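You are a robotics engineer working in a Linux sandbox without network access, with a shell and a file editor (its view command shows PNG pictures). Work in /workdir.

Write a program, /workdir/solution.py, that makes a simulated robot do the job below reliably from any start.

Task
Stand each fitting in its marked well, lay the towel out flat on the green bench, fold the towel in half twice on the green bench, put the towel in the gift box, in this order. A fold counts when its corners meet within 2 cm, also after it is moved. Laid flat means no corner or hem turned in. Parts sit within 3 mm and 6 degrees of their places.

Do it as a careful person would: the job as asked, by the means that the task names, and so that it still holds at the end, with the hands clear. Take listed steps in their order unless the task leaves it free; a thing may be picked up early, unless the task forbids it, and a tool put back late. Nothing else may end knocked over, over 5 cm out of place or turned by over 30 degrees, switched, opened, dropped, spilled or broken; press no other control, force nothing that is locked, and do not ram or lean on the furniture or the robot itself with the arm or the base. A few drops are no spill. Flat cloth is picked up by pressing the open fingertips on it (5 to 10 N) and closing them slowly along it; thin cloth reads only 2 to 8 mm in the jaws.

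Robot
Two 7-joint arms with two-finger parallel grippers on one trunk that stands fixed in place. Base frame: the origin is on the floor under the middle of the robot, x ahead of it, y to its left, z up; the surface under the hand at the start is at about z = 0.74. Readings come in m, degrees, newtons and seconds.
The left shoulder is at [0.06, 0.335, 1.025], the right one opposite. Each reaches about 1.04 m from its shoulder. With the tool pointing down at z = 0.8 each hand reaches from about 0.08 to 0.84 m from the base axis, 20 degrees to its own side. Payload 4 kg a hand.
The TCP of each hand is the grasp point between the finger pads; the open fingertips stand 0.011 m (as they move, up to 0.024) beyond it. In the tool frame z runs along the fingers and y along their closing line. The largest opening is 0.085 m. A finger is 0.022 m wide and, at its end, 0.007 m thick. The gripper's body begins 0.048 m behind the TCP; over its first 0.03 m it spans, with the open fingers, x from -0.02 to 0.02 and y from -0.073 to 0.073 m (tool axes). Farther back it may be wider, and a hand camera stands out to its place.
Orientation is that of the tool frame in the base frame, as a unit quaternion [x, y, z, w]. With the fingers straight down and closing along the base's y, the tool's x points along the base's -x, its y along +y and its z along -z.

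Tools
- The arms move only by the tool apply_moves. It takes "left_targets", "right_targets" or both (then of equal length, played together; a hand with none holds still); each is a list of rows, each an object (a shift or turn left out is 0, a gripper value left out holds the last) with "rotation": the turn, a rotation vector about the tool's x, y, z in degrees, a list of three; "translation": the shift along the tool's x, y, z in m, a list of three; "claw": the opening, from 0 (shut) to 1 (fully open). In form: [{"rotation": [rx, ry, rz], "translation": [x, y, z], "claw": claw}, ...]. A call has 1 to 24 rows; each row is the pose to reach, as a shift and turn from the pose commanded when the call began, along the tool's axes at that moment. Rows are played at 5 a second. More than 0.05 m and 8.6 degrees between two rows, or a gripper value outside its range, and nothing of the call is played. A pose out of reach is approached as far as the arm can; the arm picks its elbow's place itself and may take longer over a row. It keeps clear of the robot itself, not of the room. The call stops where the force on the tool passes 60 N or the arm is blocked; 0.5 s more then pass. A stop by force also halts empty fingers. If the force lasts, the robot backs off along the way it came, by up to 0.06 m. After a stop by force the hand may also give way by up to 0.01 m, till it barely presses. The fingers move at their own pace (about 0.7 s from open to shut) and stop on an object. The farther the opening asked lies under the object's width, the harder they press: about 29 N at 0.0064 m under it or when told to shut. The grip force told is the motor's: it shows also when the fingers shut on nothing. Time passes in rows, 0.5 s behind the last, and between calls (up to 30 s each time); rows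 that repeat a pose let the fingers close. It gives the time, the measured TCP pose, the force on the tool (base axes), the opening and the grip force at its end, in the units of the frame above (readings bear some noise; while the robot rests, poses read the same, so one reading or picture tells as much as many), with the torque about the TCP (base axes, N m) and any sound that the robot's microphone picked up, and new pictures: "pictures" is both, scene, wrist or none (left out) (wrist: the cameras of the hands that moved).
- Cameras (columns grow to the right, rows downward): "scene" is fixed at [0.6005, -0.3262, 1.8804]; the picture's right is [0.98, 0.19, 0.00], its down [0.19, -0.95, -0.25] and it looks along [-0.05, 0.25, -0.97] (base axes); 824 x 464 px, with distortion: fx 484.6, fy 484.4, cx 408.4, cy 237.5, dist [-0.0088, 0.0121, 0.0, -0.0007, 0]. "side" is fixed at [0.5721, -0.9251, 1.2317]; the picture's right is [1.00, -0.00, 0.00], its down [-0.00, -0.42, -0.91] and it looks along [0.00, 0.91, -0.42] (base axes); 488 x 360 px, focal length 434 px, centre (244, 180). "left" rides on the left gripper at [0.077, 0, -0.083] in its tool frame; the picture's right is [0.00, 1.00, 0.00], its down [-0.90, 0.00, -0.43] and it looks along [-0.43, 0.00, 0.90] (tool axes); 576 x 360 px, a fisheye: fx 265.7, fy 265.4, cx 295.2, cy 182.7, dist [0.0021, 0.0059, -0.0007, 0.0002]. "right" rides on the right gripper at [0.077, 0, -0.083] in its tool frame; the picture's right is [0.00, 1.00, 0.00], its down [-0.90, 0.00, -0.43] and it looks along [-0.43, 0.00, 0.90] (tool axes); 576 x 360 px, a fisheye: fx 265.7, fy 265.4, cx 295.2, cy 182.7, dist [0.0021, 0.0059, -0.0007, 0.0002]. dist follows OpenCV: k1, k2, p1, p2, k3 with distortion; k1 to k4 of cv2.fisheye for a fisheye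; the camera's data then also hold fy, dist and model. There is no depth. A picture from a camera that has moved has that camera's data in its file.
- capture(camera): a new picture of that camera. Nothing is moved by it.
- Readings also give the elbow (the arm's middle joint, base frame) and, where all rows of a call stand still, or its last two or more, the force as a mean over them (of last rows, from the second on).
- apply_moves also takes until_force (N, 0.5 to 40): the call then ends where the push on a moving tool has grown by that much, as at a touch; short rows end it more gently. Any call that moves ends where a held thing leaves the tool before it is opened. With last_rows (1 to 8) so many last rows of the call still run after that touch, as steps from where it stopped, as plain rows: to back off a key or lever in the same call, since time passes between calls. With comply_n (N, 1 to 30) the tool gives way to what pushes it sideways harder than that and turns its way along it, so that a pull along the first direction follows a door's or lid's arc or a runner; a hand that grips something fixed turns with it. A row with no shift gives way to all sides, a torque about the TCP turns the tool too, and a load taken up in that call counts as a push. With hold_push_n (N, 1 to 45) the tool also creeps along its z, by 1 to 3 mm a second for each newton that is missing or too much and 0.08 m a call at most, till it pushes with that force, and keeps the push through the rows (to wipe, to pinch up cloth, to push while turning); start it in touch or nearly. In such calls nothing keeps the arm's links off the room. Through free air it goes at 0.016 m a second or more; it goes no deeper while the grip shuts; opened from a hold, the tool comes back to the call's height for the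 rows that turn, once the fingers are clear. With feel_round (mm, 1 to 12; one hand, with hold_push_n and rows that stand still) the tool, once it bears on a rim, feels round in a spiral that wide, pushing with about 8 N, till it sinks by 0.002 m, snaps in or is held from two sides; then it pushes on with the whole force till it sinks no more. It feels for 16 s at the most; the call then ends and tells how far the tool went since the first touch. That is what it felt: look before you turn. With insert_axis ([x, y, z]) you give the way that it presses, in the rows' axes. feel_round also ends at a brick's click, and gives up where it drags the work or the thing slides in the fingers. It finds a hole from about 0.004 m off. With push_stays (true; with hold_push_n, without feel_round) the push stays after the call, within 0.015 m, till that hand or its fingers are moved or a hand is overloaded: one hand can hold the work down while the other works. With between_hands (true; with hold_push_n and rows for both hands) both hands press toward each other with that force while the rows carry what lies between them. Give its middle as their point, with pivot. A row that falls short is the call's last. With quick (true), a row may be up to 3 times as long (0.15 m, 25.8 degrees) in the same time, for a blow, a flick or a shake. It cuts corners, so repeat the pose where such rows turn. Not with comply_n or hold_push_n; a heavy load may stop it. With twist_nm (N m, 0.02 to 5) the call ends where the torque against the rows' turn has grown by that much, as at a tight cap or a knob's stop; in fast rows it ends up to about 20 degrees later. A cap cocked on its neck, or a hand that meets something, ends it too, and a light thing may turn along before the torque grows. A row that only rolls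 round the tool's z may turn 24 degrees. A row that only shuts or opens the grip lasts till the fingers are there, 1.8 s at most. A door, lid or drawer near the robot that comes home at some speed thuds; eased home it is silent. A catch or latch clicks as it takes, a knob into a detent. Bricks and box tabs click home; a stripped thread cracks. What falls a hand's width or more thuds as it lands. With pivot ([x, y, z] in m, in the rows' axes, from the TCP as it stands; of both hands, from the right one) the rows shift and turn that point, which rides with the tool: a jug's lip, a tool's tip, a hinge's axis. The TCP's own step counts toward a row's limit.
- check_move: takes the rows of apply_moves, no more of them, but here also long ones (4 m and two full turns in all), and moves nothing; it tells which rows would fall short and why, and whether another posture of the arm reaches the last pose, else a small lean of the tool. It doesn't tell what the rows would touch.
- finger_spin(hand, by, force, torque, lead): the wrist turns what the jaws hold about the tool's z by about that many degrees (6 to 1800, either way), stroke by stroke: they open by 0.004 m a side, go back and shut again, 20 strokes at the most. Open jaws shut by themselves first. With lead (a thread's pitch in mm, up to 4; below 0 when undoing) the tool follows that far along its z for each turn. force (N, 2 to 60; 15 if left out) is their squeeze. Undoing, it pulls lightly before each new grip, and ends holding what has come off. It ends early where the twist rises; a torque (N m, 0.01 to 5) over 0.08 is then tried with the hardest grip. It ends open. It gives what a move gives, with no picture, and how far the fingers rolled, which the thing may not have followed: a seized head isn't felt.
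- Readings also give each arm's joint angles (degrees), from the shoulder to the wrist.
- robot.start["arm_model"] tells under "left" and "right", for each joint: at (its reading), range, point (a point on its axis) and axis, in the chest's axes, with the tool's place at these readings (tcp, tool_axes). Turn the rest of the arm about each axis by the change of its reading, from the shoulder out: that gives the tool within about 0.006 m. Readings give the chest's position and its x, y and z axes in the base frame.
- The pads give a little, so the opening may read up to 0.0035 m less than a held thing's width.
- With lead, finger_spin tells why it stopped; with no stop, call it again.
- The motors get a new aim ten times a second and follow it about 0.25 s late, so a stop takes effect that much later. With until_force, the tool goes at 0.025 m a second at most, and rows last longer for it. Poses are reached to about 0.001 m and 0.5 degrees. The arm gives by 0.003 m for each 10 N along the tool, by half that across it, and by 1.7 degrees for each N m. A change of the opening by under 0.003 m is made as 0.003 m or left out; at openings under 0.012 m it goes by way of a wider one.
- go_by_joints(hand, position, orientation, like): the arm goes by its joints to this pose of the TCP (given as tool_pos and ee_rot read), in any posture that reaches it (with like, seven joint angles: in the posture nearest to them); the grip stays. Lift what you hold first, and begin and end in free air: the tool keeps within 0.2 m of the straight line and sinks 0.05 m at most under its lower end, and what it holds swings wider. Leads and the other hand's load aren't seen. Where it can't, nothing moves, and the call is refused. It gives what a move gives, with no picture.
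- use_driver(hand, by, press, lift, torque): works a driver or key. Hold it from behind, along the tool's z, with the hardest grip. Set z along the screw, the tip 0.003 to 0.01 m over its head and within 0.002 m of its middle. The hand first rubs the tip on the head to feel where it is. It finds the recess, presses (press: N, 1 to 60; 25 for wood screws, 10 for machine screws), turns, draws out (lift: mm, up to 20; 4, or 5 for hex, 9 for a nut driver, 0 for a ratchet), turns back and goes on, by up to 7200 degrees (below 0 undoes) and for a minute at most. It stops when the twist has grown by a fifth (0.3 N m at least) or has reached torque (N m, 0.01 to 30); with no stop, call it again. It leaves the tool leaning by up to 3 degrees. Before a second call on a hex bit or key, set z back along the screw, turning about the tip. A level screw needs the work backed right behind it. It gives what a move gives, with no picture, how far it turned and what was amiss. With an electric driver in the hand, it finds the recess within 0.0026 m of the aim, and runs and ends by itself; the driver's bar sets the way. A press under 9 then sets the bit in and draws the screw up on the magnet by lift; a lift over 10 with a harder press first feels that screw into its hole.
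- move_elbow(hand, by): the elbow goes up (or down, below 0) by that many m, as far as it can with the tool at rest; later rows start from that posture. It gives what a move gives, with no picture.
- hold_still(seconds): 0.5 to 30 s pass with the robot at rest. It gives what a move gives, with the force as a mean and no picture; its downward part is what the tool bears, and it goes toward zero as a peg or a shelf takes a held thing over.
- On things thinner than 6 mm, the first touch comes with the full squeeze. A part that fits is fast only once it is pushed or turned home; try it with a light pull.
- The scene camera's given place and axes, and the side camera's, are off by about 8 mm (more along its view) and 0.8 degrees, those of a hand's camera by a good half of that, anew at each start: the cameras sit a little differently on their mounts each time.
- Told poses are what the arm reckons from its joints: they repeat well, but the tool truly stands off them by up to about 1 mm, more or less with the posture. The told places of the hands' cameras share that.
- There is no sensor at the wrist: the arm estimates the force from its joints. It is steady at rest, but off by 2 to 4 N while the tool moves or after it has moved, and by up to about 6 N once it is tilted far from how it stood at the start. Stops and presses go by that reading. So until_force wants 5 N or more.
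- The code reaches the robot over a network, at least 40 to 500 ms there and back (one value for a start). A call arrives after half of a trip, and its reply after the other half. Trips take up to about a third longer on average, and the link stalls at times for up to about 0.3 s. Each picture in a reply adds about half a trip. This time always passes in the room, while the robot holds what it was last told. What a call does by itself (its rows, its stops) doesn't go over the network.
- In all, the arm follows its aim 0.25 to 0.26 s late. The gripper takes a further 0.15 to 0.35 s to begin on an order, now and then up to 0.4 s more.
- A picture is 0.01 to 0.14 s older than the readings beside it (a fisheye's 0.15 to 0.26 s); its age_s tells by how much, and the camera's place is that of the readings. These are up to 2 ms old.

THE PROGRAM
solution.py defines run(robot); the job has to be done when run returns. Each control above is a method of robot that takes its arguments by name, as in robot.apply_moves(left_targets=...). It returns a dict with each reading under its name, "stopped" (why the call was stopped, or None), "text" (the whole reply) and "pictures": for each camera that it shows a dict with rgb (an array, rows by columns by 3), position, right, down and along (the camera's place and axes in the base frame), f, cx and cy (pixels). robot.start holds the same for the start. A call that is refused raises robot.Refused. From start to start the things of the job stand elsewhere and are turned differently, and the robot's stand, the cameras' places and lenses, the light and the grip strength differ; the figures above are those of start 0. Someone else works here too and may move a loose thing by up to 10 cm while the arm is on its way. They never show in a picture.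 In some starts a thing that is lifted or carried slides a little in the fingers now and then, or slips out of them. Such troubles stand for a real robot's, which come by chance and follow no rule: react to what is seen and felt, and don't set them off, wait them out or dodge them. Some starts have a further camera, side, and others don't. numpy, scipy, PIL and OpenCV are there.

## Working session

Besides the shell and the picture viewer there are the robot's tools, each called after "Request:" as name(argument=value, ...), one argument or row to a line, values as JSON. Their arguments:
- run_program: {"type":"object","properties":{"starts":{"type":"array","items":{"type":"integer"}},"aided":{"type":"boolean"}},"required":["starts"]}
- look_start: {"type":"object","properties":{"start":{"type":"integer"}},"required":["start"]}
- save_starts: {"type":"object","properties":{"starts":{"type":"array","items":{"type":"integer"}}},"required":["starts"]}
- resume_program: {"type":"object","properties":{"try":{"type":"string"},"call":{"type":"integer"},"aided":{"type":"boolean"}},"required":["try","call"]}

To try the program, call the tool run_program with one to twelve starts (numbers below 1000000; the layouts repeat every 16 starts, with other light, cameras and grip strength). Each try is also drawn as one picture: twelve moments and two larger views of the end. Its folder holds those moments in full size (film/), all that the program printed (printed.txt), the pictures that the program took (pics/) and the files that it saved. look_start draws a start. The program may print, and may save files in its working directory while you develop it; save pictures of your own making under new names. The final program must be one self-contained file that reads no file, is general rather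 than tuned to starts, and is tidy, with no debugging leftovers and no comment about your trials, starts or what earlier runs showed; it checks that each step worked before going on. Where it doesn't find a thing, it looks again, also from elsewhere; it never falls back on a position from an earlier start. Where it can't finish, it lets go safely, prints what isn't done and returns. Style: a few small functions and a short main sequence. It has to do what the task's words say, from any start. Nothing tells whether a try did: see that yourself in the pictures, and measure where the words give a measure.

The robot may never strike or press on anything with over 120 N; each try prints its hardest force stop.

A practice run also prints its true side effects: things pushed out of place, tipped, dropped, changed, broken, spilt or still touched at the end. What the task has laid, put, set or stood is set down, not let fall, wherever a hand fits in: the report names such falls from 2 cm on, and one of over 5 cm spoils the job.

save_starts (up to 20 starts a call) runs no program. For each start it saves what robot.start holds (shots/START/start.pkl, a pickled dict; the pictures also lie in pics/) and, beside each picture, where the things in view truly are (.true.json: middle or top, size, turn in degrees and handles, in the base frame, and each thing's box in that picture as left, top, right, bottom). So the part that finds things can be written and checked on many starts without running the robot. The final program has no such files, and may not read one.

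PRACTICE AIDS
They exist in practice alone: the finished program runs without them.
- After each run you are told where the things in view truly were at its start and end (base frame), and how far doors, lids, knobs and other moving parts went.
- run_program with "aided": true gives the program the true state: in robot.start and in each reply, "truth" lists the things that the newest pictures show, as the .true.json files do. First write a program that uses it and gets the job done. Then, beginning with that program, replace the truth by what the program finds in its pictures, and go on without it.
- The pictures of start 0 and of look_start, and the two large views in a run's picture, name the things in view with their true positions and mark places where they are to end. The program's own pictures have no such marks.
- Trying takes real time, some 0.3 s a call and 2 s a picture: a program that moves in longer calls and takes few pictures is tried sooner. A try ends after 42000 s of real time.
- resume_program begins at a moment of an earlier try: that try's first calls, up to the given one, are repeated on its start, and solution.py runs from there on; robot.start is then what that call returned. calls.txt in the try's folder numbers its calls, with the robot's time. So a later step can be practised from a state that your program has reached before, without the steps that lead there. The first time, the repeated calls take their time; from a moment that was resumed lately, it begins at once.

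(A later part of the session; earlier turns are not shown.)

```bash
cd /workdir; cat dev/p1_core.py dev/p6_towel.py
```

```text
"""Pack the gift box: fittings into their wells, then the towel laid flat, folded twice and put in.

A pose is an array (x, y, z, heading, tilt, roll): the TCP, the direction of the hand's camera side,
the lean of the fingers toward that side, and their lean along the closing line (m and degrees).
"""
import collections
import contextlib
import itertools

import cv2
import numpy as np
from scipy import ndimage
from scipy.optimize import least_squares
from scipy.spatial.transform import Rotation

HANDS = ("left", "right")
OTHER = {"left": "right", "right": "left"}
OPEN = 0.085
FINGERTIP = 0.023
CAMERA = np.array([0.077, 0.0, -0.083])
BENCH_Z = 0.74
NOTHING = np.array([[9.0, 0, 0, 0]])
HAND_BALLS = np.array([(0, 0, 0, 0.025), (0, 0.04, -0.04, 0.033), (0, -0.04, -0.04, 0.033), (0, 0, -0.09, 0.045),
                       (0, 0, -0.16, 0.048), (0, 0, -0.23, 0.05), (0.077, 0, -0.09, 0.04)])


class Failed(Exception):
    """The job can't be finished."""


class Mishap(Exception):
    """A step went wrong and has to be begun again."""


# ---------------------------------------------------------------- geometry

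def norm(v):
    return np.linalg.norm(v, axis=-1)


def unit(v):
    return np.asarray(v, float) / norm(v)


def cross(a, b):
    return a[..., 0] * b[..., 1] - a[..., 1] * b[..., 0]


def along(degrees):
    return np.stack([np.cos(np.radians(degrees)), np.sin(np.radians(degrees))], -1)


def bearing(v):
    return np.degrees(np.arctan2(v[1], v[0]))


def wrap(degrees, period=360):
    return (degrees + period / 2) % period - period / 2


def raised(xy, z):
    return np.concatenate([xy, np.broadcast_to(z, xy.shape[:-1])[..., None]], -1)


def axes_of(pose):
    turn = Rotation.from_euler("ZYX", [pose[3], -pose[4], pose[5]], degrees=True)
    return turn.as_matrix() * [1, -1, -1]


def pose_at(xy, z, heading=0.0, tilt=0.0, roll=0.0, point=(0, 0, FINGERTIP)):
    """The pose that brings a point of the tool, by default the fingertips, to a place."""
    pose = np.array([xy[0], xy[1], z, heading, tilt, roll], float)
    pose[:3] -= axes_of(pose) @ point
    return pose


def shifted(pose, xy=(0, 0), z=0.0):
    return pose + np.array([xy[0], xy[1], z, 0, 0, 0])


def fill_in(tracks, step, turn=8.0):
    """Even steps through the poses of one or two hands (hand, pose, 6), without the first pose."""
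    parts = []
    for a, b in zip(tracks.swapaxes(0, 1), tracks.swapaxes(0, 1)[1:]):
        count = max(norm((b - a)[:, :3]).max() / step, np.abs(b - a)[:, 3:].sum(1).max() / turn, 1)
        parts.extend(np.linspace(a, b, int(np.ceil(count)) + 1)[1:])
    return np.array(parts).swapaxes(0, 1)


# ---------------------------------------------------------------- arms

class Arm:
    """Kinematics of one arm, to foresee its joint limits and its distance from walls and the other arm."""

    def __init__(self, start, hand):
        model, chest = start["arm_model"][hand], np.array(start["chest position"])
        self.side = 1 if hand == "left" else -1
        self.at, self.limits = np.radians(model["at"]), np.radians(model["range"])
        self.points, self.axes = np.array(model["point"]) + chest, np.array(model["axis"])
        self.tcp, self.tool = np.array(model["tcp"]) + chest, np.array(model["tool_axes"]).T
        self.walls, self.other = np.array([9.0, 9.0]), None

    def azimuth(self, xy):
        return bearing(np.asarray(xy)[:2] - self.points[1, :2])

    def forward(self, q):
        turn, shift, points, axes = np.eye(3), np.zeros(3), [], []
        own_turns = Rotation.from_rotvec(self.axes * (q - self.at)[:, None]).as_matrix()
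        for point, axis, own in zip(self.points, self.axes, own_turns):
            points.append(turn @ point + shift)
            axes.append(turn @ axis)
            turn, shift = turn @ own, shift + turn @ (point - own @ point)
        return turn @ self.tcp + shift, turn @ self.tool, np.array(points), np.array(axes)

    def solve(self, q, pose, elbow=None):
        """Joints for a pose by the least motion from q, or with the elbow's swivel given."""
        goal = axes_of(pose)
        for _ in range(30):
            tcp, tool, points, axes = self.forward(q)
            miss = np.r_[pose[:3] - tcp, Rotation.from_matrix(goal @ tool.T).as_rotvec()]
            jacobian = np.vstack([np.cross(axes, tcp - points).T, axes.T])
            if elbow is not None:
                miss = np.r_[miss, 0.2 * (elbow - q[2])]
                jacobian = np.vstack([jacobian, 0.2 * np.eye(7)[2]])
            if norm(miss) < 0.002:
                return q
            step = jacobian.T @ np.linalg.solve(jacobian @ jacobian.T + 1e-4 * np.eye(len(miss)), miss)
            q = q + step * min(1, 0.4 / np.abs(step).max())
        return None

    def posture(self, pose):
        """Joints for a pose with the elbow up and a little inward."""
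        azimuth = self.azimuth(pose)
        seed = np.radians([-self.side * azimuth, 30, 0, 90, 0, 60, self.side * (azimuth - pose[3])])
        return self.solve(seed, pose, elbow=0.1 + 0.1 * self.side)

    def balls(self, q):
        """Balls (x, y, z, radius) that cover the arm; the first seven are its links."""
        tcp, tool, points, _ = self.forward(q)
        links = np.vstack([np.linspace(*points[[1, 3]], 5)[2:], np.linspace(*points[[3, 5]], 5)[1:]])
        return np.vstack([np.c_[links, np.full(7, 0.06)], np.c_[tcp + HAND_BALLS[:, :3] @ tool.T, HAND_BALLS[:, 3]]])

    def clearance(self, q, other):
        own = self.balls(q)
        apart = norm(own[:, None, :3] - other[:, :3]) - own[:, 3:] - other[:, 3]
        return min(apart.min(), (self.walls - own[:, :2] - own[:, 3:]).min(), own[:7, 2].min() - BENCH_Z - 0.11)

    def slack(self, q, other=None):
        """The room left to joint limits and obstacles, in m (a degree counts as 4 mm)."""
        if q is None:
            return -1.0
        joints = min((q - self.limits[:, 0]).min(), (self.limits[:, 1] - q).min(), (q[3] - 0.25) / 2)
        return min(np.degrees(joints) * 0.004, self.clearance(q, self.other if other is None else other))

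    def rehearse(self, poses, q=None):
        """The least slack on the way through some poses, and the joints at the end."""
        q = self.posture(poses[0]) if q is None else q
        least = self.slack(q)
        for pose in fill_in(np.array([[poses[0], *poses]]), 0.06, 15)[0]:
            if q is None or least < -0.05:
                return min(least, -0.05), None
            before, q = q, self.solve(q, pose)
            least = min(least, self.slack(q), 1 if q is None else (0.7 - np.abs(q - before).max()) / 5)
        return least, q

    def first_fit(self, ways, enough=0.02):
        """The first of some lists of poses that leaves enough slack, else the one that leaves most."""
        tried = []
        for way in ways:
            tried.append((self.rehearse(way)[0], way))
            if tried[-1][0] >= enough:
                break
        return max(tried, key=lambda entry: entry[0])


class Rig:
    """The robot, moved by poses in the base frame."""

    def __init__(self, robot):
        self.robot = robot
        self.arms = {hand: Arm(robot.start, hand) for hand in HANDS}
        self.heading = {hand: -arm.side * robot.start[hand + "_joint angles"][6] for hand, arm in self.arms.items()}
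        self.camera_fix = {hand: np.zeros(6) for hand in HANDS}
        self.note(robot.start)

    def note(self, reply):
        self.reply = reply
        for hand, arm in self.arms.items():
            self.arms[OTHER[hand]].other = arm.balls(self.joints(hand))

    def pose(self, hand):
        turn = Rotation.from_quat(self.reply[hand + "_ee_rot"]).as_matrix() * [1, -1, -1]
        heading, tilt, roll = Rotation.from_matrix(turn).as_euler("ZYX", degrees=True)
        self.heading[hand] += wrap(heading - self.heading[hand])
        return np.r_[self.reply[hand + "_tool_pos"], self.heading[hand], -tilt, roll]

    def tip(self, hand):
        pose = self.pose(hand)
        return pose[:3] + axes_of(pose)[:, 2] * FINGERTIP

    def width(self, hand):
        return self.reply[hand + "_width"]

    def joints(self, hand):
        return np.radians(self.reply[hand + "_joint angles"])

    def tracks(self, ways, step):
        return fill_in(np.array([np.vstack([self.pose(hand), ways[hand]]) for hand in ways]), step)

    def rehearse(self, ways, measure=Arm.slack, elbows=()):
        """The least slack, or clearance, at the start and on the way of some hands that move together."""
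        joints, least = {hand: self.joints(hand) for hand in HANDS}, []
        for hand, elbow in zip(ways, elbows):
            joints[hand] = self.arms[hand].solve(joints[hand], self.pose(hand), elbow)
            if joints[hand] is None:
                return -1.0, -1.0
        for poses in [(), *self.tracks(ways, 0.04).swapaxes(0, 1)]:
            joints.update({hand: self.arms[hand].solve(joints[hand], pose) for hand, pose in zip(ways, poses)})
            if any(q is None for q in joints.values()):
                return least[0], -1.0
            least.append(min(measure(self.arms[hand], joints[hand], self.arms[OTHER[hand]].balls(joints[OTHER[hand]]))
                             for hand in ways))
        return least[0], min(least)

    def move(self, ways, grip=None, step=0.04, rest=0, ease=False, **options):
        """Takes each hand through its poses, with one opening or one per row; tells why it stopped."""
        first, least = self.rehearse(ways, Arm.clearance)
        if least < min(first - 0.003, -0.005):
            raise Mishap("a move would leave an arm no room")
        origins = {hand: self.pose(hand) for hand in ways}
        tracks = self.tracks(ways, step)
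        if ease:
            padded = np.concatenate([np.array([*origins.values()])[:, None]] * 5 + [tracks] + [tracks[:, -1:]] * 5, 1)
            tracks = np.lib.stride_tricks.sliding_window_view(padded, 6, axis=1).mean(-1)
        tracks = np.concatenate([tracks] + [tracks[:, -1:]] * rest, 1)
        for first in range(0, tracks.shape[1], 24):
            targets = {}
            for hand, track in zip(ways, tracks):
                origin = track[first - 1] if first else origins[hand]
                rows = [self.row(origin, pose) for pose in track[first:first + 24]]
                if grip is not None:
                    openings = np.atleast_1d(grip)
                    for index, row in enumerate(rows, first):
                        row["claw"] = float(openings[min(index, len(openings) - 1)] / OPEN)
                targets[hand + "_targets"] = rows
                self.heading[hand] = track[first + len(rows) // 2, 3]
            self.note(self.robot.apply_moves(**targets, **options))
            if self.reply["stopped"]:
                break
        return self.reply["stopped"]

    @staticmethod
    def row(origin, pose):
        back = axes_of(origin).T
        return {"translation": (back @ (pose - origin)[:3]).tolist(),
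                "rotation": Rotation.from_matrix(back @ axes_of(pose)).as_rotvec(degrees=True).tolist()}

    def stay(self, hands, grip=None, rows=1, **options):
        return self.move({hand: self.pose(hand) for hand in hands}, grip, rest=rows - 1, **options)

    def lift(self, hands, by, grip=None, step=0.03):
        return self.move({hand: shifted(self.pose(hand), z=by) for hand in hands}, grip, step)

    def travel(self, hand, goal, then=(), grip=None):
        """Takes an empty hand to a pose, arriving in a posture that suits the poses that follow."""
        arm, here = self.arms[hand], self.pose(hand)
        needed = min(0.01, arm.slack(self.joints(hand)) - 0.003)
        aside = shifted((here + goal) / 2, (0, 0.12 * arm.side))
        for route in ([goal], [aside, goal], [shifted(aside, (-0.12, 0), 0.05), goal]):
            slack, q = arm.rehearse([here, *route], self.joints(hand))
            if slack > max(needed, -0.05):
                if self.move({hand: route}, grip):
                    raise Mishap("a hand was stopped on its way")
                if abs(q[2]) > 0.6 or arm.rehearse([goal, *then], q)[0] < 0.025:
                    self.set_posture(hand, goal)
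                return
        if grip is not None and abs(grip - self.width(hand)) > 0.004:
            self.stay([hand], grip)
        for pose in [here, *fill_in(np.array([[here, goal]]), 0.25, 70)[0]]:
            self.set_posture(hand, pose)
        if norm(self.pose(hand)[:3] - goal[:3]) > 0.004:
            self.move({hand: goal})

    def set_posture(self, hand, pose):
        """Goes to a pose by the joints, into the arm's usual posture, if there is room for that."""
        arm, now = self.arms[hand], self.joints(hand)
        q = arm.posture(pose)
        if arm.slack(q) < 0 or np.abs(q - now).max() < 0.15:
            return
        if min(arm.clearance(between, arm.other) for between in np.linspace(now, q, 12)[1:]) > 0.005:
            self.go_by_joints(hand, pose, q)

    def go_by_joints(self, hand, pose, q):
        with contextlib.suppress(self.robot.Refused):
            self.note(self.robot.go_by_joints(
                hand=hand, position=pose[:3].tolist(), like=np.degrees(q).tolist(),
                orientation=Rotation.from_matrix(axes_of(pose)).as_quat().tolist()))
            self.heading[hand] = pose[3]

    def make_room(self, ways):
        """Swings the elbows, with the hands at rest, if the moves to come leave too little room."""
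        best = self.rehearse(ways)[1], ()
        if min(self.pose(hand)[2] for hand in ways) < 0.9:
            for hand in ways:
                if best[0] < 0.025 and abs(self.joints(hand)[2]) > 0.2:
                    self.note(self.robot.move_elbow(hand=hand, by=0.15))
            return
        for elbows in itertools.product((0.25, 0.55, -0.05, 0.85), repeat=len(ways)):
            if best[0] < 0.05:
                best = max(best, (self.rehearse(ways, elbows=elbows)[1] - 0.005, elbows))
        for hand, elbow in sorted(zip(ways, best[1]), key=lambda entry: entry[1] - self.joints(entry[0])[2]):
            arm, here, q = self.arms[hand], self.pose(hand), self.joints(hand)
            for swivel in np.linspace(q[2], elbow, int(abs(elbow - q[2]) / 0.35 + 1.7))[1:]:
                q = arm.solve(q, here, swivel)
                if arm.slack(q) < 0.01:
                    break
                self.go_by_joints(hand, here, q)

    def park(self, hand):
        goal = pose_at((0.34, 0.36), 1.08) if hand == "left" else pose_at((0.42, -0.36), 1.05, 0, 10)
        if norm(self.pose(hand) - goal) > 2 or norm(self.pose(hand)[:3] - goal[:3]) > 0.02:
            self.travel(hand, goal, grip=OPEN)

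    def look(self, hand):
        """A picture from a hand's camera, once the hand has come to rest."""
        self.stay([hand], pictures="wrist")
        return View(hand, self.reply["pictures"][hand], self.pose(hand), self.camera_fix[hand])

    def look_at(self, hand, xy, distance, turn=0.0, tilts=(25, 15, 35, 5, 45, -5, 55, -15)):
        """Brings a hand's camera to face a place on the bench and takes a picture."""
< truncated lines 331-372 >
...stype(np.float32), where[..., 0], where[..., 1], cv2.INTER_LINEAR)

    def tints(self, xy, z):
        """Greenness, warmth and brightness at some places, as log ratios to those of the bench."""
        picture = tints_of(self.rgb[::4, ::4]).reshape(3, -1)
        plain = picture[:, (picture[2] > 3.5) & (picture[1] < 0.6)]
        greenest = plain[0] > np.percentile(plain[0], 92) - 0.04
        return tints_of(self.colours(xy, z)) - np.median(plain[:, greenest], axis=1)[:, None, None]

    def sees(self, xy, z):
        """Which places are in the picture and not behind the open fingers."""
        off = self.pixels(xy, z) - self.centre
        size = np.array(self.rgb.shape[1::-1])
        inside = (np.abs(off + self.centre - size / 2) < size / 2 - 3).all(-1) & (norm(off / self.focal) < 1.02)
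        tool = axes_of(self.pose)
        eye = (self.position - self.pose[:3]) @ tool
        rays = (raised(xy, z) - self.position) @ tool
        front = eye + rays * ((eye[0] - 0.013) / np.maximum(-rays[..., :1], 1e-6))
        side, depth = np.abs(front[..., 1]), front[..., 2]
        hidden = (depth < 0.017) & (side > 0.027) & (side < 0.07 - np.minimum(depth, 0)) | (depth < -0.042)
        return inside & ~hidden


class Grid:
    """A raster of places seen from above: rows run along x, columns along y."""

    def __init__(self, low, high, cell):
        self.low, self.cell = np.array(low, float), cell
        self.xy = np.stack(np.meshgrid(*[np.arange(a, b, cell) for a, b in zip(low, high)], indexing="ij"), -1)

    def place(self, index):
        return self.low + np.asarray(index) * self.cell


def largest(mask):
    labels, count = ndimage.label(mask)
    return labels == 1 + np.argmax(np.bincount(labels.ravel())[1:]) if count else mask


def tints_of(rgb):
    red, green, blue = np.moveaxis(np.log(cv2.GaussianBlur(rgb.astype(np.float32), (0, 0), 0.8) + 8), -1, 0)
    return np.array([green - 0.7 * red - 0.3 * blue, red - blue, green])


def edge_ring(view, centre, radius, z, signal, inward, outward):
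    """Pixels where a signal falls most steeply on rays that cross a circle."""
    rays, steps = along(np.arange(0, 360, 7.5)), np.arange(radius - inward, radius + outward, 0.0002)
    places = centre + rays[:, None] * steps[None, :, None]
    slope = ndimage.gaussian_filter1d(signal(view.colours(places, z)), 3.5, axis=1, order=1)
    steepest = slope.argmin(1)
    found = places[np.arange(len(rays)), steepest][(steepest > 2) & (steepest < len(steps) - 3)]
    return view.pixels(found, z)


# ---------------------------------------------------------------- laying flat, folding, boxing

def survey_towel(rig, site):
    """The towel's outline, with both hands out of the way."""
    rig.park("right")
    outline = scan(rig, "left", site, site.middle)
    show(rig, outline)
    return outline


def has_size(outline, size, under, over):
    """Whether an outline is a full rectangle of about some size."""
    if outline.area < 0.9 * size.prod():
        return False
    found = outline.rectangle()[2]
    return (found > size - under).all() and (found < size + over).all() and abs(outline.area / found.prod() - 1) < 0.05


def is_flat(outline):
    return has_size(outline, TOWEL, (0.012, 0.022), 0.012) and sum(corner.clean for corner in outline.corners()) == 4


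def pinch_tip(rig, hand, outline, tip):
    """Takes a narrow tip of the towel by closing across it."""
    inward = unit(outline.grid.xy[outline.mask & (norm(outline.grid.xy - tip) < 0.06)].mean(0) - tip)
    pose = pinch_pose(rig.arms[hand], tip + 0.028 * inward, along(bearing(inward) + 90))
    print('TIP', tip, inward, pose)
    pinch(rig, {hand: (pose, 0.005 * inward)}, 0.07)


def pinch_corner(rig, hand, corner, toward):
    """Takes a corner by a pleat across the edge that leads toward a place."""
    held, other = sorted(corner.edges, key=lambda edge: edge @ (corner.point - toward))
    pose = pinch_pose(rig.arms[hand], corner.point + 0.025 * held + 0.016 * other, held, 0)
    print('CORNER', hand, corner.point, held, other, pose)
    pinch(rig, {hand: (pose, 0.015 * held)}, 0.034)


def open_edge(outline, laid):
    """The corners, by hand, of a long edge with no cloth over it, rather not one laid lately; or None."""
    found = []
    for corner, partner in itertools.permutations(outline.corners(), 2):
        line = partner.point - corner.point
        if corner.clean and 0.33 < norm(line) < 0.425 and abs(line[1]) > 0.24 and (corner.edges @ unit(line)).max() > 0.87:
            shown = outline.hem(corner.point, partner.point)
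            repeats = sum(abs(corner.point[0] + line[0] / 2 - x) < 0.1 for x in laid[-2:])
            again = bool(laid) and abs(corner.point[0] + line[0] / 2 - laid[-1]) < 0.1
            print('EDGE?', corner.point, partner.point, round(partner.angle), partner.clean, 'hem %.2f' % shown, repeats, again)
            if shown > 0.55:
                found.append((min(shown, 0.9) + 0.15 * partner.clean - 0.1 * again * repeats, line[1] > 0, (corner, partner)))
    if not found:
        return None
    _, leftward, pair = max(found, key=lambda entry: entry[0])
    return dict(zip(HANDS, pair[::-1] if leftward else pair))


def spread_by_edge(rig, site, outline, corners):
    """Lifts the towel by the corners of a long edge and draws it out; gives where along x that edge ends."""
    square = [hand for hand, corner in corners.items() if corner.clean or 70 < corner.angle < 115]
    for hand, corner in corners.items():
        if hand in square:
            pinch_corner(rig, hand, corner, corners[OTHER[hand]].point)
        else:
            pinch_tip(rig, hand, outline, corner.point)
    left, right = (corner.point for corner in corners.values())
    away = cross(left - right, outline.middle - right) > 0
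    span = norm(rig.tip("left") - rig.tip("right"))
    if len(square) == 2:
        span = min(span + 0.025, TOWEL[1] - 0.082)
    print('EDGE', away, norm(rig.tip("left") - rig.tip("right")), span)
    end = site.middle + (0.15 if away else -0.135, 0)
    lay_between(rig, end, 0 if away else 180, 0.25, span)
    for hand, arm in rig.arms.items():
        if hand in square:
            unpinch(rig, hand, 0.04, (0, 0.02 * arm.side))
        else:
            release(rig, [hand])
    return end[0]


def spread_heap(rig, site, outline, attempt):
    """Hangs the towel from hand to hand till two opposite corners are held, and lays it down by them."""
    tips = sorted(outline.corners(), key=lambda c: c.angle / 3000 - norm(c.point - outline.middle) - 0.1 * c.clean)
    tips = [corner.point for corner in tips[:2]] + [outline.line[norm(outline.line - outline.middle).argmax()]]
    pinch_tip(rig, "left", outline, tips[attempt % len(tips)])
    hang(rig, site, "left")
    span = 0
    for turn, lower in enumerate(("right", "left") * 2):
        before, span = span, take_lowest(rig, lower) - 0.005
        print('SPAN', span)
        if span > 0.405 or span > 0.34 and before > 0.27 or turn == 3:
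            break
        hand_over(rig, site, lower, span)
    places = half_level(rig, lower, span)
    carry(rig, {hand: reaching(arm, places[hand][:2], places[hand][2], arm.azimuth(places[hand]))
                for hand, arm in rig.arms.items()})
    lay_between(rig, site.middle + (0.13, -0.01), 0, 0.23, min(span, 0.385), {"left": -90, "right": 90}, low=0.025)
    release(rig, HANDS)


def fetch_towel(rig, site):
    """Brings the towel back to the free part of the bench from wherever it lies."""
    rig.park("left")
    for spot in (site.box[:2], site.hanging, site.box[:2] + (0.25, 0)):
        outline = scan(rig, "right", site, spot)
        free = in_compartment(site.box, outline.grid.xy, -0.045) | ~in_box(site.box, outline.grid.xy, 0.045)
        depth = ndimage.distance_transform_edt(outline.mask) * outline.grid.cell * free
        if depth.max() > 0.01:
            place = outline.grid.place(np.unravel_index(depth.argmax(), depth.shape))
            pinch(rig, {"right": (pinch_pose(rig.arms["right"], place, along(90)), np.zeros(2))}, 0.07, 10)
            lay(rig, {"right": site.middle - (0.06, 0.05)}, along(180), 0.2, {"right": 45}, low=0.03, path=HIGH)
            release(rig, ["right"], 0.06)
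            return
    raise Mishap("the towel isn't in sight")


def recover(rig, site):
    """Sets down what the hands still hold, and opens them."""
    for hand in HANDS:
        if not holds(rig, [hand]):
            rig.stay([hand], OPEN)
            rig.lift([hand], max(0.9 - rig.tip(hand)[2], 0.0))
            rig.park(hand)
    held = [hand for hand in HANDS if holds(rig, [hand])]
    if held and max(rig.tip(hand)[2] for hand in held) > 0.8:
        span = norm(rig.tip("left") - rig.tip("right")) if len(held) > 1 else 0.0
        for z in (1.2, BENCH_Z + 0.04):
            rig.move({hand: reaching(rig.arms[hand], site.middle + (0, rig.arms[hand].side * span / 2), z,
                                     rig.arms[hand].azimuth(site.middle)) for hand in held})
    if held:
        release(rig, held)


def lay_flat(rig, site):
    """Spreads the towel till it lies flat; gives its outline."""
    laid, fresh = [], False
    for attempt in range(24):
        try:
            outline = survey_towel(rig, site)
            if is_flat(outline):
                return outline
            if rig.reply['clock'] > CUT: break
            if outline.area < 0.01 or in_box(site.box, outline.line, -0.01).any():
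                fetch_towel(rig, site)
                continue
            promising = outline.area > (0.38 if fresh else 0.72) * TOWEL.prod() and len(laid) < 6
            corners, fresh = promising and open_edge(outline, laid), False
            if corners:
                laid.append(np.inf)
                laid[-1] = spread_by_edge(rig, site, outline, corners)
            else:
                laid = []
                spread_heap(rig, site, outline, attempt // 2)
                fresh = True
        except Mishap as e:
            print('MISHAP', e); snap(rig)
            recover(rig, site)
    raise Failed("the towel isn't flat")


def scoop(rig, edges, outward, plies, heading=0):
    """Takes all plies at a place on an edge with each hand: the inner finger stays, the outer one sweeps the edge in."""
    opening = {1: OP1, 2: 0.06, 4: 0.08}[plies]
    pinch(rig, {hand: (pinch_pose(rig.arms[hand], edge - (opening / 2 - 0.008) * outward, outward, heading),
                       -0.45 * opening * outward) for hand, edge in edges.items()}, opening, 7 if plies == 1 else 11, 0.0034 * plies)


def fold_over(rig, edges, goals, outward, plies, heading):
    """Carries an edge over in an arc, sets it on the opposite one and sweeps it flat."""
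    scoop(rig, edges, outward, plies, heading)
    snap(rig)
    arcs = {}
    for hand, edge in edges.items():
        way = goals[hand] - edge + (2 * (edge - rig.tip(hand)[:2]) @ outward + 0.009) * outward
        arcs[hand] = [shifted(rig.pose(hand), share * way, up * norm(way))
                      for share, up in ((0.05, 0.1), (0.5, 0.41), (0.85, 0.21), (1, 0.053))]
    carry(rig, arcs, 0.02)
    snap(rig)
    rig.stay(edges, 0.04)
    snap(rig)
    rig.move({hand: [shifted(rig.pose(hand), -0.06 * outward, 0.003), shifted(rig.pose(hand), -0.07 * outward, 0.08)]
              for hand in edges}, step=0.012)


def fold_lengthwise(rig, site, outline):
    """Carries the near long edge over to the far one, a little to the right: the second fold draws it back."""
    corners = np.array(sorted((corner.point for corner in outline.corners() if corner.clean), key=lambda xy: xy[0]))
    near, far = (pair[np.argsort(-pair[:, 1])] for pair in (corners[:2], corners[2:]))
    leftward = unit((near + far)[0] - (near + far)[1])
    span = norm(near[0] - near[1]) - 0.1
    spans = span, min(norm(far[0] - far[1]) - 0.1, span + 0.008)
    edges, goals = ({hand: pair.mean(0) + (arm.side * length / 2 - shift) * unit(pair[0] - pair[1]) for hand, arm in rig.arms.items()}
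                    for pair, length, shift in zip((near, far), spans, (0, SHIFT)))
    print('FOLD1', near, far, edges, goals)
    fold_over(rig, edges, goals, along(bearing(leftward) + 90), 1, -90)


def fold_across(rig, site, outline):
    """Carries the left end of the doubled towel over to the right end."""
    (left, outward), (right, _) = outline.end(1), outline.end(-1)
    fold_over(rig, {"left": left}, {"left": right}, outward, 2, 0)


def square_up(rig, box):
    """Nudges the towel from behind its fold till the layers of its open end lie against the box's wall."""
    behind, pushed, eased = (pose_at(on_box(box, COMPARTMENT + (x, -0.004)), FLOOR_Z + 0.004, box[2])
                             for x in (0.103, 0.067, 0.077))
    rig.travel("right", shifted(behind, z=0.1), [behind, pushed], 0.06)
    rig.move({"right": shifted(behind, z=0.045)}, 0.06, rest=1)
    snap(rig); print('LAID')
    if not rig.move({"right": behind}, step=0.005, until_force=7):
        rig.move({"right": [pushed, pushed, eased]}, step=0.003)
    rig.lift(["right"], 0.09)


def box_towel(rig, site, outline):
    """Lifts the folded towel by its open end and lays it into the compartment."""
    follow_box(rig, site, len(WELL_KINDS))
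    end, outward = outline.end(-1)
    scoop(rig, {"right": end}, outward, 4)
    snap(rig)
    way = along(site.box[2] + 180)
    end = on_box(site.box, COMPARTMENT - (0.039, 0))
    lay(rig, {"right": end}, way, 0.15, {"right": site.box[2] - 90}, low=0.022, path=OVER_RIM)
    rig.move({"right": [shifted(rig.pose("right"), 0.025 * share * way) for share in (0.3, 0.6, 1, 1)]}, [0.035, 0.05, 0.065])
    rig.lift(["right"], 0.09)
    square_up(rig, site.box)


def folds_of(outline):
    """How often the towel is neatly folded, by its outline; None if it isn't."""
    if is_flat(outline):
        return 0
    for folds, size in enumerate((TOWEL / (2, 1), TOWEL / 2), 1):
        if has_size(outline, size, (0.01, 0.02), SLOP):
            return folds
    return None


def is_boxed(rig, site):
    follow_box(rig, site, len(WELL_KINDS))
    outline = scan(rig, "right", site, site.box[:2], 0.33)
    show(rig, outline)
    return folds_of(outline) == 2 and in_compartment(site.box, outline.line, 0.012).all()


def fold_and_box(rig, site, outline):
    """Folds the flat towel twice and puts it in the box; tells whether all of that worked."""
    folds = 0
    for _ in range(8):
        try:
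            (fold_lengthwise, fold_across, box_towel)[folds](rig, site, outline)
            if folds == 2:
                return is_boxed(rig, site)
        except Mishap as e:
            print('MISHAP', e); snap(rig)
            recover(rig, site)
        outline = survey_towel(rig, site); snap(rig)
        if folds_of(outline) not in (folds, folds + 1):
            return False
        folds = folds_of(outline)
        save_state(rig, 'fold%d' % folds, bench=site.bench, box=site.box)
    return False
```

```bash
cd /workdir; sed -n 325,375p dev/p1_core.py; cat dev/p5_hold.py
```

```text
        """A picture from a hand's camera, once the hand has come to rest."""
        self.stay([hand], pictures="wrist")
        return View(hand, self.reply["pictures"][hand], self.pose(hand), self.camera_fix[hand])

    def look_at(self, hand, xy, distance, turn=0.0, tilts=(25, 15, 35, 5, 45, -5, 55, -15)):
        """Brings a hand's camera to face a place on the bench and takes a picture."""
        arm = self.arms[hand]
        focus = CAMERA + distance * np.array([-0.37, 0, 0.93])
        ways = ([pose_at(xy, BENCH_Z, arm.azimuth(xy) + turn + extra, tilt, point=focus)]
                for extra in (0, -35, 35) for tilt in tilts)
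        self.travel(hand, arm.first_fit(ways)[1][0], grip=OPEN)
        return self.look(hand)


# ---------------------------------------------------------------- pictures

class View:
    """A picture from a hand's fisheye camera, with a correction of the camera's told place."""

    def __init__(self, hand, picture, pose, fix):
        self.hand, self.picture, self.pose, self.rgb = hand, picture, pose, picture["rgb"]
        told = np.array([picture["right"], picture["down"], picture["along"]]).T
        self.position = picture["position"] + told @ fix[:3]
        self.axes = told @ Rotation.from_rotvec(fix[3:]).as_matrix()
        self.focal = np.array([picture["f"], picture["fy"]])
        self.centre = np.array([picture["cx"], picture["cy"]])
        self.angles = np.linspace(0, 2, 400)
        self.radii = self.angles * np.polyval([*picture["dist"][::-1], 1], self.angles ** 2)

    def corrected(self, fix):
        return View(self.hand, self.picture, self.pose, fix)

    def pixels(self, xy, z):
        seen = (raised(xy, z) - self.position) @ self.axes
        off = norm(seen[..., :2]) + 1e-9
        radius = np.interp(np.arctan2(off, seen[..., 2]), self.angles, self.radii)
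        return seen[..., :2] * (radius / off)[..., None] * self.focal + self.centre

    def ground(self, pixels, z):
        flat = (pixels - self.centre) / self.focal
        off = norm(flat)[..., None] + 1e-9
        angle = np.interp(off, self.radii, self.angles)
        rays = np.concatenate([flat / off * np.sin(angle), np.cos(angle)], -1) @ self.axes.T
        return self.position[:2] + rays[..., :2] * (z - self.position[2]) / rays[..., 2:]

    def colours(self, xy, z):
        where = self.pixels(xy, z).astype(np.float32)
        return cv2.remap(self.rgb.astype(np.float32), where[..., 0], where[..., 1], cv2.INTER_LINEAR)

    def tints(self, xy, z):
        """Greenness, warmth and brightness at some places, as log ratios to those of the bench."""


# ---------------------------------------------------------------- handling the towel

TOWEL = np.array([0.27, 0.4])
HANG_Z = 1.39
SKIM = np.array([(1.45, 1.1), (1.0, 0.94), (0.6, 0.74), (0.28, 0.42), (0.08, 0.14), (0, 0)])
HIGH = np.array([(1.0, 2.2), (1.0, 1.0), (0, 0)])
OVER_RIM = np.array([(1.35, 1.27), (0.81, 0.84), (0.16, 0.24), (0, 0)])


def holds(rig, hands):
    return all(0.0012 < rig.width(hand) < 0.04 for hand in hands)


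def reaching(arm, xy, z, heading, tilt=0.0):
    """A pose for the fingertips at a place, the fingers leaning outward as much as the arm needs."""
    outward, scored = along(arm.azimuth(xy) - heading), []
    for lean in (0, 10, -10, 20, -20, 30, 40, 50, 60, 70):
        pose = pose_at(xy, z, heading, tilt + lean * outward[0], lean * outward[1])
        scored.append((min(arm.slack(arm.posture(pose), NOTHING), 0.06) - abs(lean) * 5e-4, pose))
    return max(scored, key=lambda entry: entry[0])[1]


def scan(rig, hand, site, centre, distance=0.42):
    """The towel's outline, from two pictures round a place and more of what these don't show."""
    outline = Outline([rig.look_at(hand, centre + (shift, 0), distance) for shift in (0.0, -0.3 * distance)], site.bench)
    for turn in (0, 30):
        if outline.hidden.any():
            spot = np.minimum(outline.line[outline.hidden][0], site.bench[1] - 0.12)
            outline = Outline([*outline.views, rig.look_at(hand, spot, 0.35, turn)], site.bench)
    return outline


def pinch_pose(arm, xy, closing, heading=None, tilts=(0, 10, -10, 20, -20, 30, -30)):
    """A pose with both fingertips on the bench that closes along a direction."""
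    wanted = arm.azimuth(xy) if heading is None else heading
    nearest = wanted + wrap(bearing(closing) + 90 - wanted, 180)
    headings = [nearest, nearest - np.sign(nearest - wanted) * 180][:1 + (heading is None)]
    ways = ([pose_at(xy, BENCH_Z + up, turn, tilt) for up in (0.11, 0.0)] for turn in headings for tilt in tilts)
    slack, way = arm.first_fit(ways, 0.03)
    if slack < 0:
        raise Mishap("the towel is out of reach")
    return way[1]


def pinch(rig, grasps, opening, force=7, step=0.0):
    """Presses the open fingertips down and closes them along the cloth; a grasp is a hand's pose and its drift meanwhile.

    At the edge of a stack the hand leans, so that the finger behind slides a step lower, on the bench.
    """
    def stance(hand, tip, share=0.0, up=0.0):
        pose, drift = grasps[hand]
        lean = np.sign(drift @ along(pose[3] + 90)) * step / max(opening * (1 - share) + 0.007, 0.042)
        return pose_at(tip[:2] + share * drift, tip[2] + up, *pose[3:5], np.degrees(lean))

    for hand, (pose, _) in grasps.items():
        aim = pose[:3] + axes_of(pose)[:, 2] * FINGERTIP
        rig.travel(hand, stance(hand, aim, up=0.11), [stance(hand, aim)], opening)
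        rig.move({hand: stance(hand, aim, up=0.035)}, opening, step=0.025, rest=1)
        rig.move({hand: stance(hand, aim, up=-0.012)}, step=0.005, until_force=6)
    shares = np.r_[0, 0, np.linspace(0, 1, 9)]
    rig.move({hand: [stance(hand, rig.tip(hand), share) for share in shares] for hand in grasps},
             opening * (1 - np.r_[shares[1:], 1]), hold_push_n=force)
    if max(rig.width(hand) for hand in grasps) > 0.03:
        rig.stay(grasps, 0.0, hold_push_n=force)
    rig.move({hand: pose_at(rig.tip(hand), rig.tip(hand)[2] + 0.008, *pose[3:5]) for hand, (pose, _) in grasps.items()})
    if not holds(rig, grasps):
        raise Mishap("the pinch took no cloth")


def carry(rig, ways, step=0.04, rest=0):
    rig.make_room(ways)
    if rig.move(ways, step=step, rest=rest, ease=True) or not holds(rig, ways):
        raise Mishap("the towel left a hand")


def release(rig, hands, opening=0.04):
    rig.stay(hands, opening)
    rig.lift(hands, 0.09)


def unpinch(rig, hand, opening, drift, force=6):
    """Sets a pleat down and spreads it out again with the fingertips."""
    rig.move({hand: shifted(rig.pose(hand), z=-0.03)}, step=0.004, until_force=5)
    touch = rig.pose(hand)
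    shares = np.linspace(0, 1, 9)[1:]
    rig.move({hand: [shifted(touch, share * np.array(drift)) for share in np.r_[0, shares]]},
             np.r_[0.006 + (opening - 0.006) * shares, opening], hold_push_n=force)
    rig.lift([hand], 0.06)


def hang(rig, site, hand):
    """Lifts the towel with one hand till it hangs free."""
    arm, tip = rig.arms[hand], rig.tip(hand)
    start = np.r_[np.minimum(tip[:2], arm.walls - 0.19), max(tip[2], 1.05), rig.pose(hand)[3]]
    end = np.r_[site.hanging, HANG_Z, arm.azimuth(site.hanging)]
    stations = np.linspace(start, end, 4) if tip[2] < 1.05 else [end]
    carry(rig, {hand: [reaching(arm, station[:2], *station[2:]) for station in stations]})


def facing(arm, place, back=0.0, aside=0.0, tilt=75):
    """A pose with the fingers nearly level, for taking cloth that hangs at a place."""
    heading = arm.azimuth(place) + (45 if arm.side < 0 else -33)
    xy = place[:2] - back * along(heading) - aside * arm.side * along(heading + 90)
    return pose_at(xy, place[2], heading, tilt, point=(0, 0, 0.008))


def find_lowest(rig, hand, guess):
    """The lowest tip of the hanging towel from two sides, or None."""
    rays, under = [], rig.tip(OTHER[hand])[:2]
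    for aside, up in ((-0.045, 0.0), (0.045, 0.03)):
        rig.move({hand: facing(rig.arms[hand], guess + (0, 0, up), 0.12, aside)})
        rays.append(hanging_tips(rig.look(hand), guess[:2]))
    met = [meeting(pair) for pair in itertools.product(*rays)]
    print('LOWEST', [(p.round(3).tolist(), round(m * 1000)) for p, m in met])
    met = [(place[2] + 5 * miss, place) for place, miss in met if miss < 0.008 and norm(place[:2] - under) < 0.16]
    return min(met, key=lambda entry: entry[0])[1] if met else None


def take_lowest(rig, hand):
    """Takes the lowest tip of the towel that hangs from the other hand; gives the span between the hands."""
    arm, upper = rig.arms[hand], OTHER[hand]
    guess = np.r_[rig.tip(upper)[:2], 1.0]
    rig.travel(hand, facing(arm, guess, 0.12, -0.045), grip=OPEN)
    for attempt in range(6):
        tip = find_lowest(rig, hand, guess)
        if tip is None or tip[2] > 1.08:
            if rig.tip(upper)[2] > 1.2:
                carry(rig, {upper: shifted(rig.pose(upper), z=-0.08)})
            continue
        settled, guess = norm(tip - guess) < 0.02 or attempt > 3, np.r_[tip[:2], max(tip[2], 0.88)]
        if settled:
            rig.move({hand: [facing(arm, guess + (0, 0, 0.022), back) for back in (0.07, 0)]}, step=0.02, rest=1)
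            snap(rig)
            rig.stay([hand], 0.0)
            if holds(rig, [hand]):
                return norm(rig.tip(upper) - rig.tip(hand))
            rig.move({hand: facing(arm, guess, 0.12)}, OPEN)
    raise Mishap("the hanging corner wasn't caught")


def half_level(rig, lower, span):
    """Where the fingertips go to turn the cloth between an upper and a lower hand half way to level."""
    middle, slope = (rig.tip("left") + rig.tip("right")) / 2, 35 if lower == "right" else -35
    return {hand: middle + arm.side * span / 2 * np.r_[0, along(slope)] for hand, arm in rig.arms.items()}


def hand_over(rig, site, lower, span):
    """Brings both hands to one height, and lets the towel hang from the one that was the lower."""
    upper, places = OTHER[lower], half_level(rig, lower, 0.9 * span)
    level = {hand: np.r_[site.hanging + (0, arm.side * min(0.4 * span, 0.1)), 1.27] for hand, arm in rig.arms.items()}
    carry(rig, {hand: [facing(arm, place[hand], tilt=65) for place in (places, level)] for hand, arm in rig.arms.items()})
    snap(rig)
    rig.stay([upper], OPEN)
    retreat = {upper: [facing(rig.arms[upper], level[upper] - (0, 0, down), 0.1) for down in (0.03, 0.15)]}
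    rig.make_room(retreat)
    rig.move(retreat)
    hang(rig, site, lower)


def lay(rig, ends, way, drop, headings, tilt=0.0, low=0.012, path=SKIM):
    """Lifts the towel till it hangs by a drop, and draws it out one way as the hands come down to their ends."""
    top = BENCH_Z + max(drop + 0.05, drop * path[0, 1])

    def poses(hand):
        arm, here, heading = rig.arms[hand], rig.tip(hand), rig.pose(hand)[3]
        start = ends[hand] - drop * path[0, 0] * way
        shift = start - here[:2]
        middle = here[:2] + shift / 2
        if len(ends) > 1:
            apart = here[:2] - rig.tip(OTHER[hand])[:2] + ends[hand] - ends[OTHER[hand]]
            middle += unit(apart) * (norm(ends["left"] - ends["right"]) / 2 - norm(apart) / 4)
        there = [(np.minimum(here[:2], arm.walls - 0.14), top, heading)] if min(rig.tip(held)[2] for held in ends) < 0.85 else []
        there += [(middle, (max(here[2], top) + top) / 2, (heading + headings[hand]) / 2), (start, top, headings[hand])]
        down = [(ends[hand] - drop * short * way, BENCH_Z + max(drop * up, low), headings[hand]) for short, up in path]
        return [[reaching(arm, *station, tilt) for station in leg] for leg in (there, down)]

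    ways = {hand: poses(hand) for hand in ends}
    carry(rig, {hand: ways[hand][0] for hand in ends}, rest=2)
    snap(rig)
    carry(rig, {hand: ways[hand][1] for hand in ends}, step=0.03)
    snap(rig)


def lay_between(rig, end, way, drop, span=None, headings=None, line=90, **options):
    """Lays the towel toward a bearing with both hands, the line from right to left turned to another."""
    apart = (rig.tip("left") - rig.tip("right"))[:2]
    half = (span or norm(apart)) / 2 * along(line)
    headings = {**{hand: rig.pose(hand)[3] + wrap(line - bearing(apart)) for hand in HANDS}, **(headings or {})}
    lay(rig, {"left": end + half, "right": end - half}, along(way), drop, headings, **options)
```

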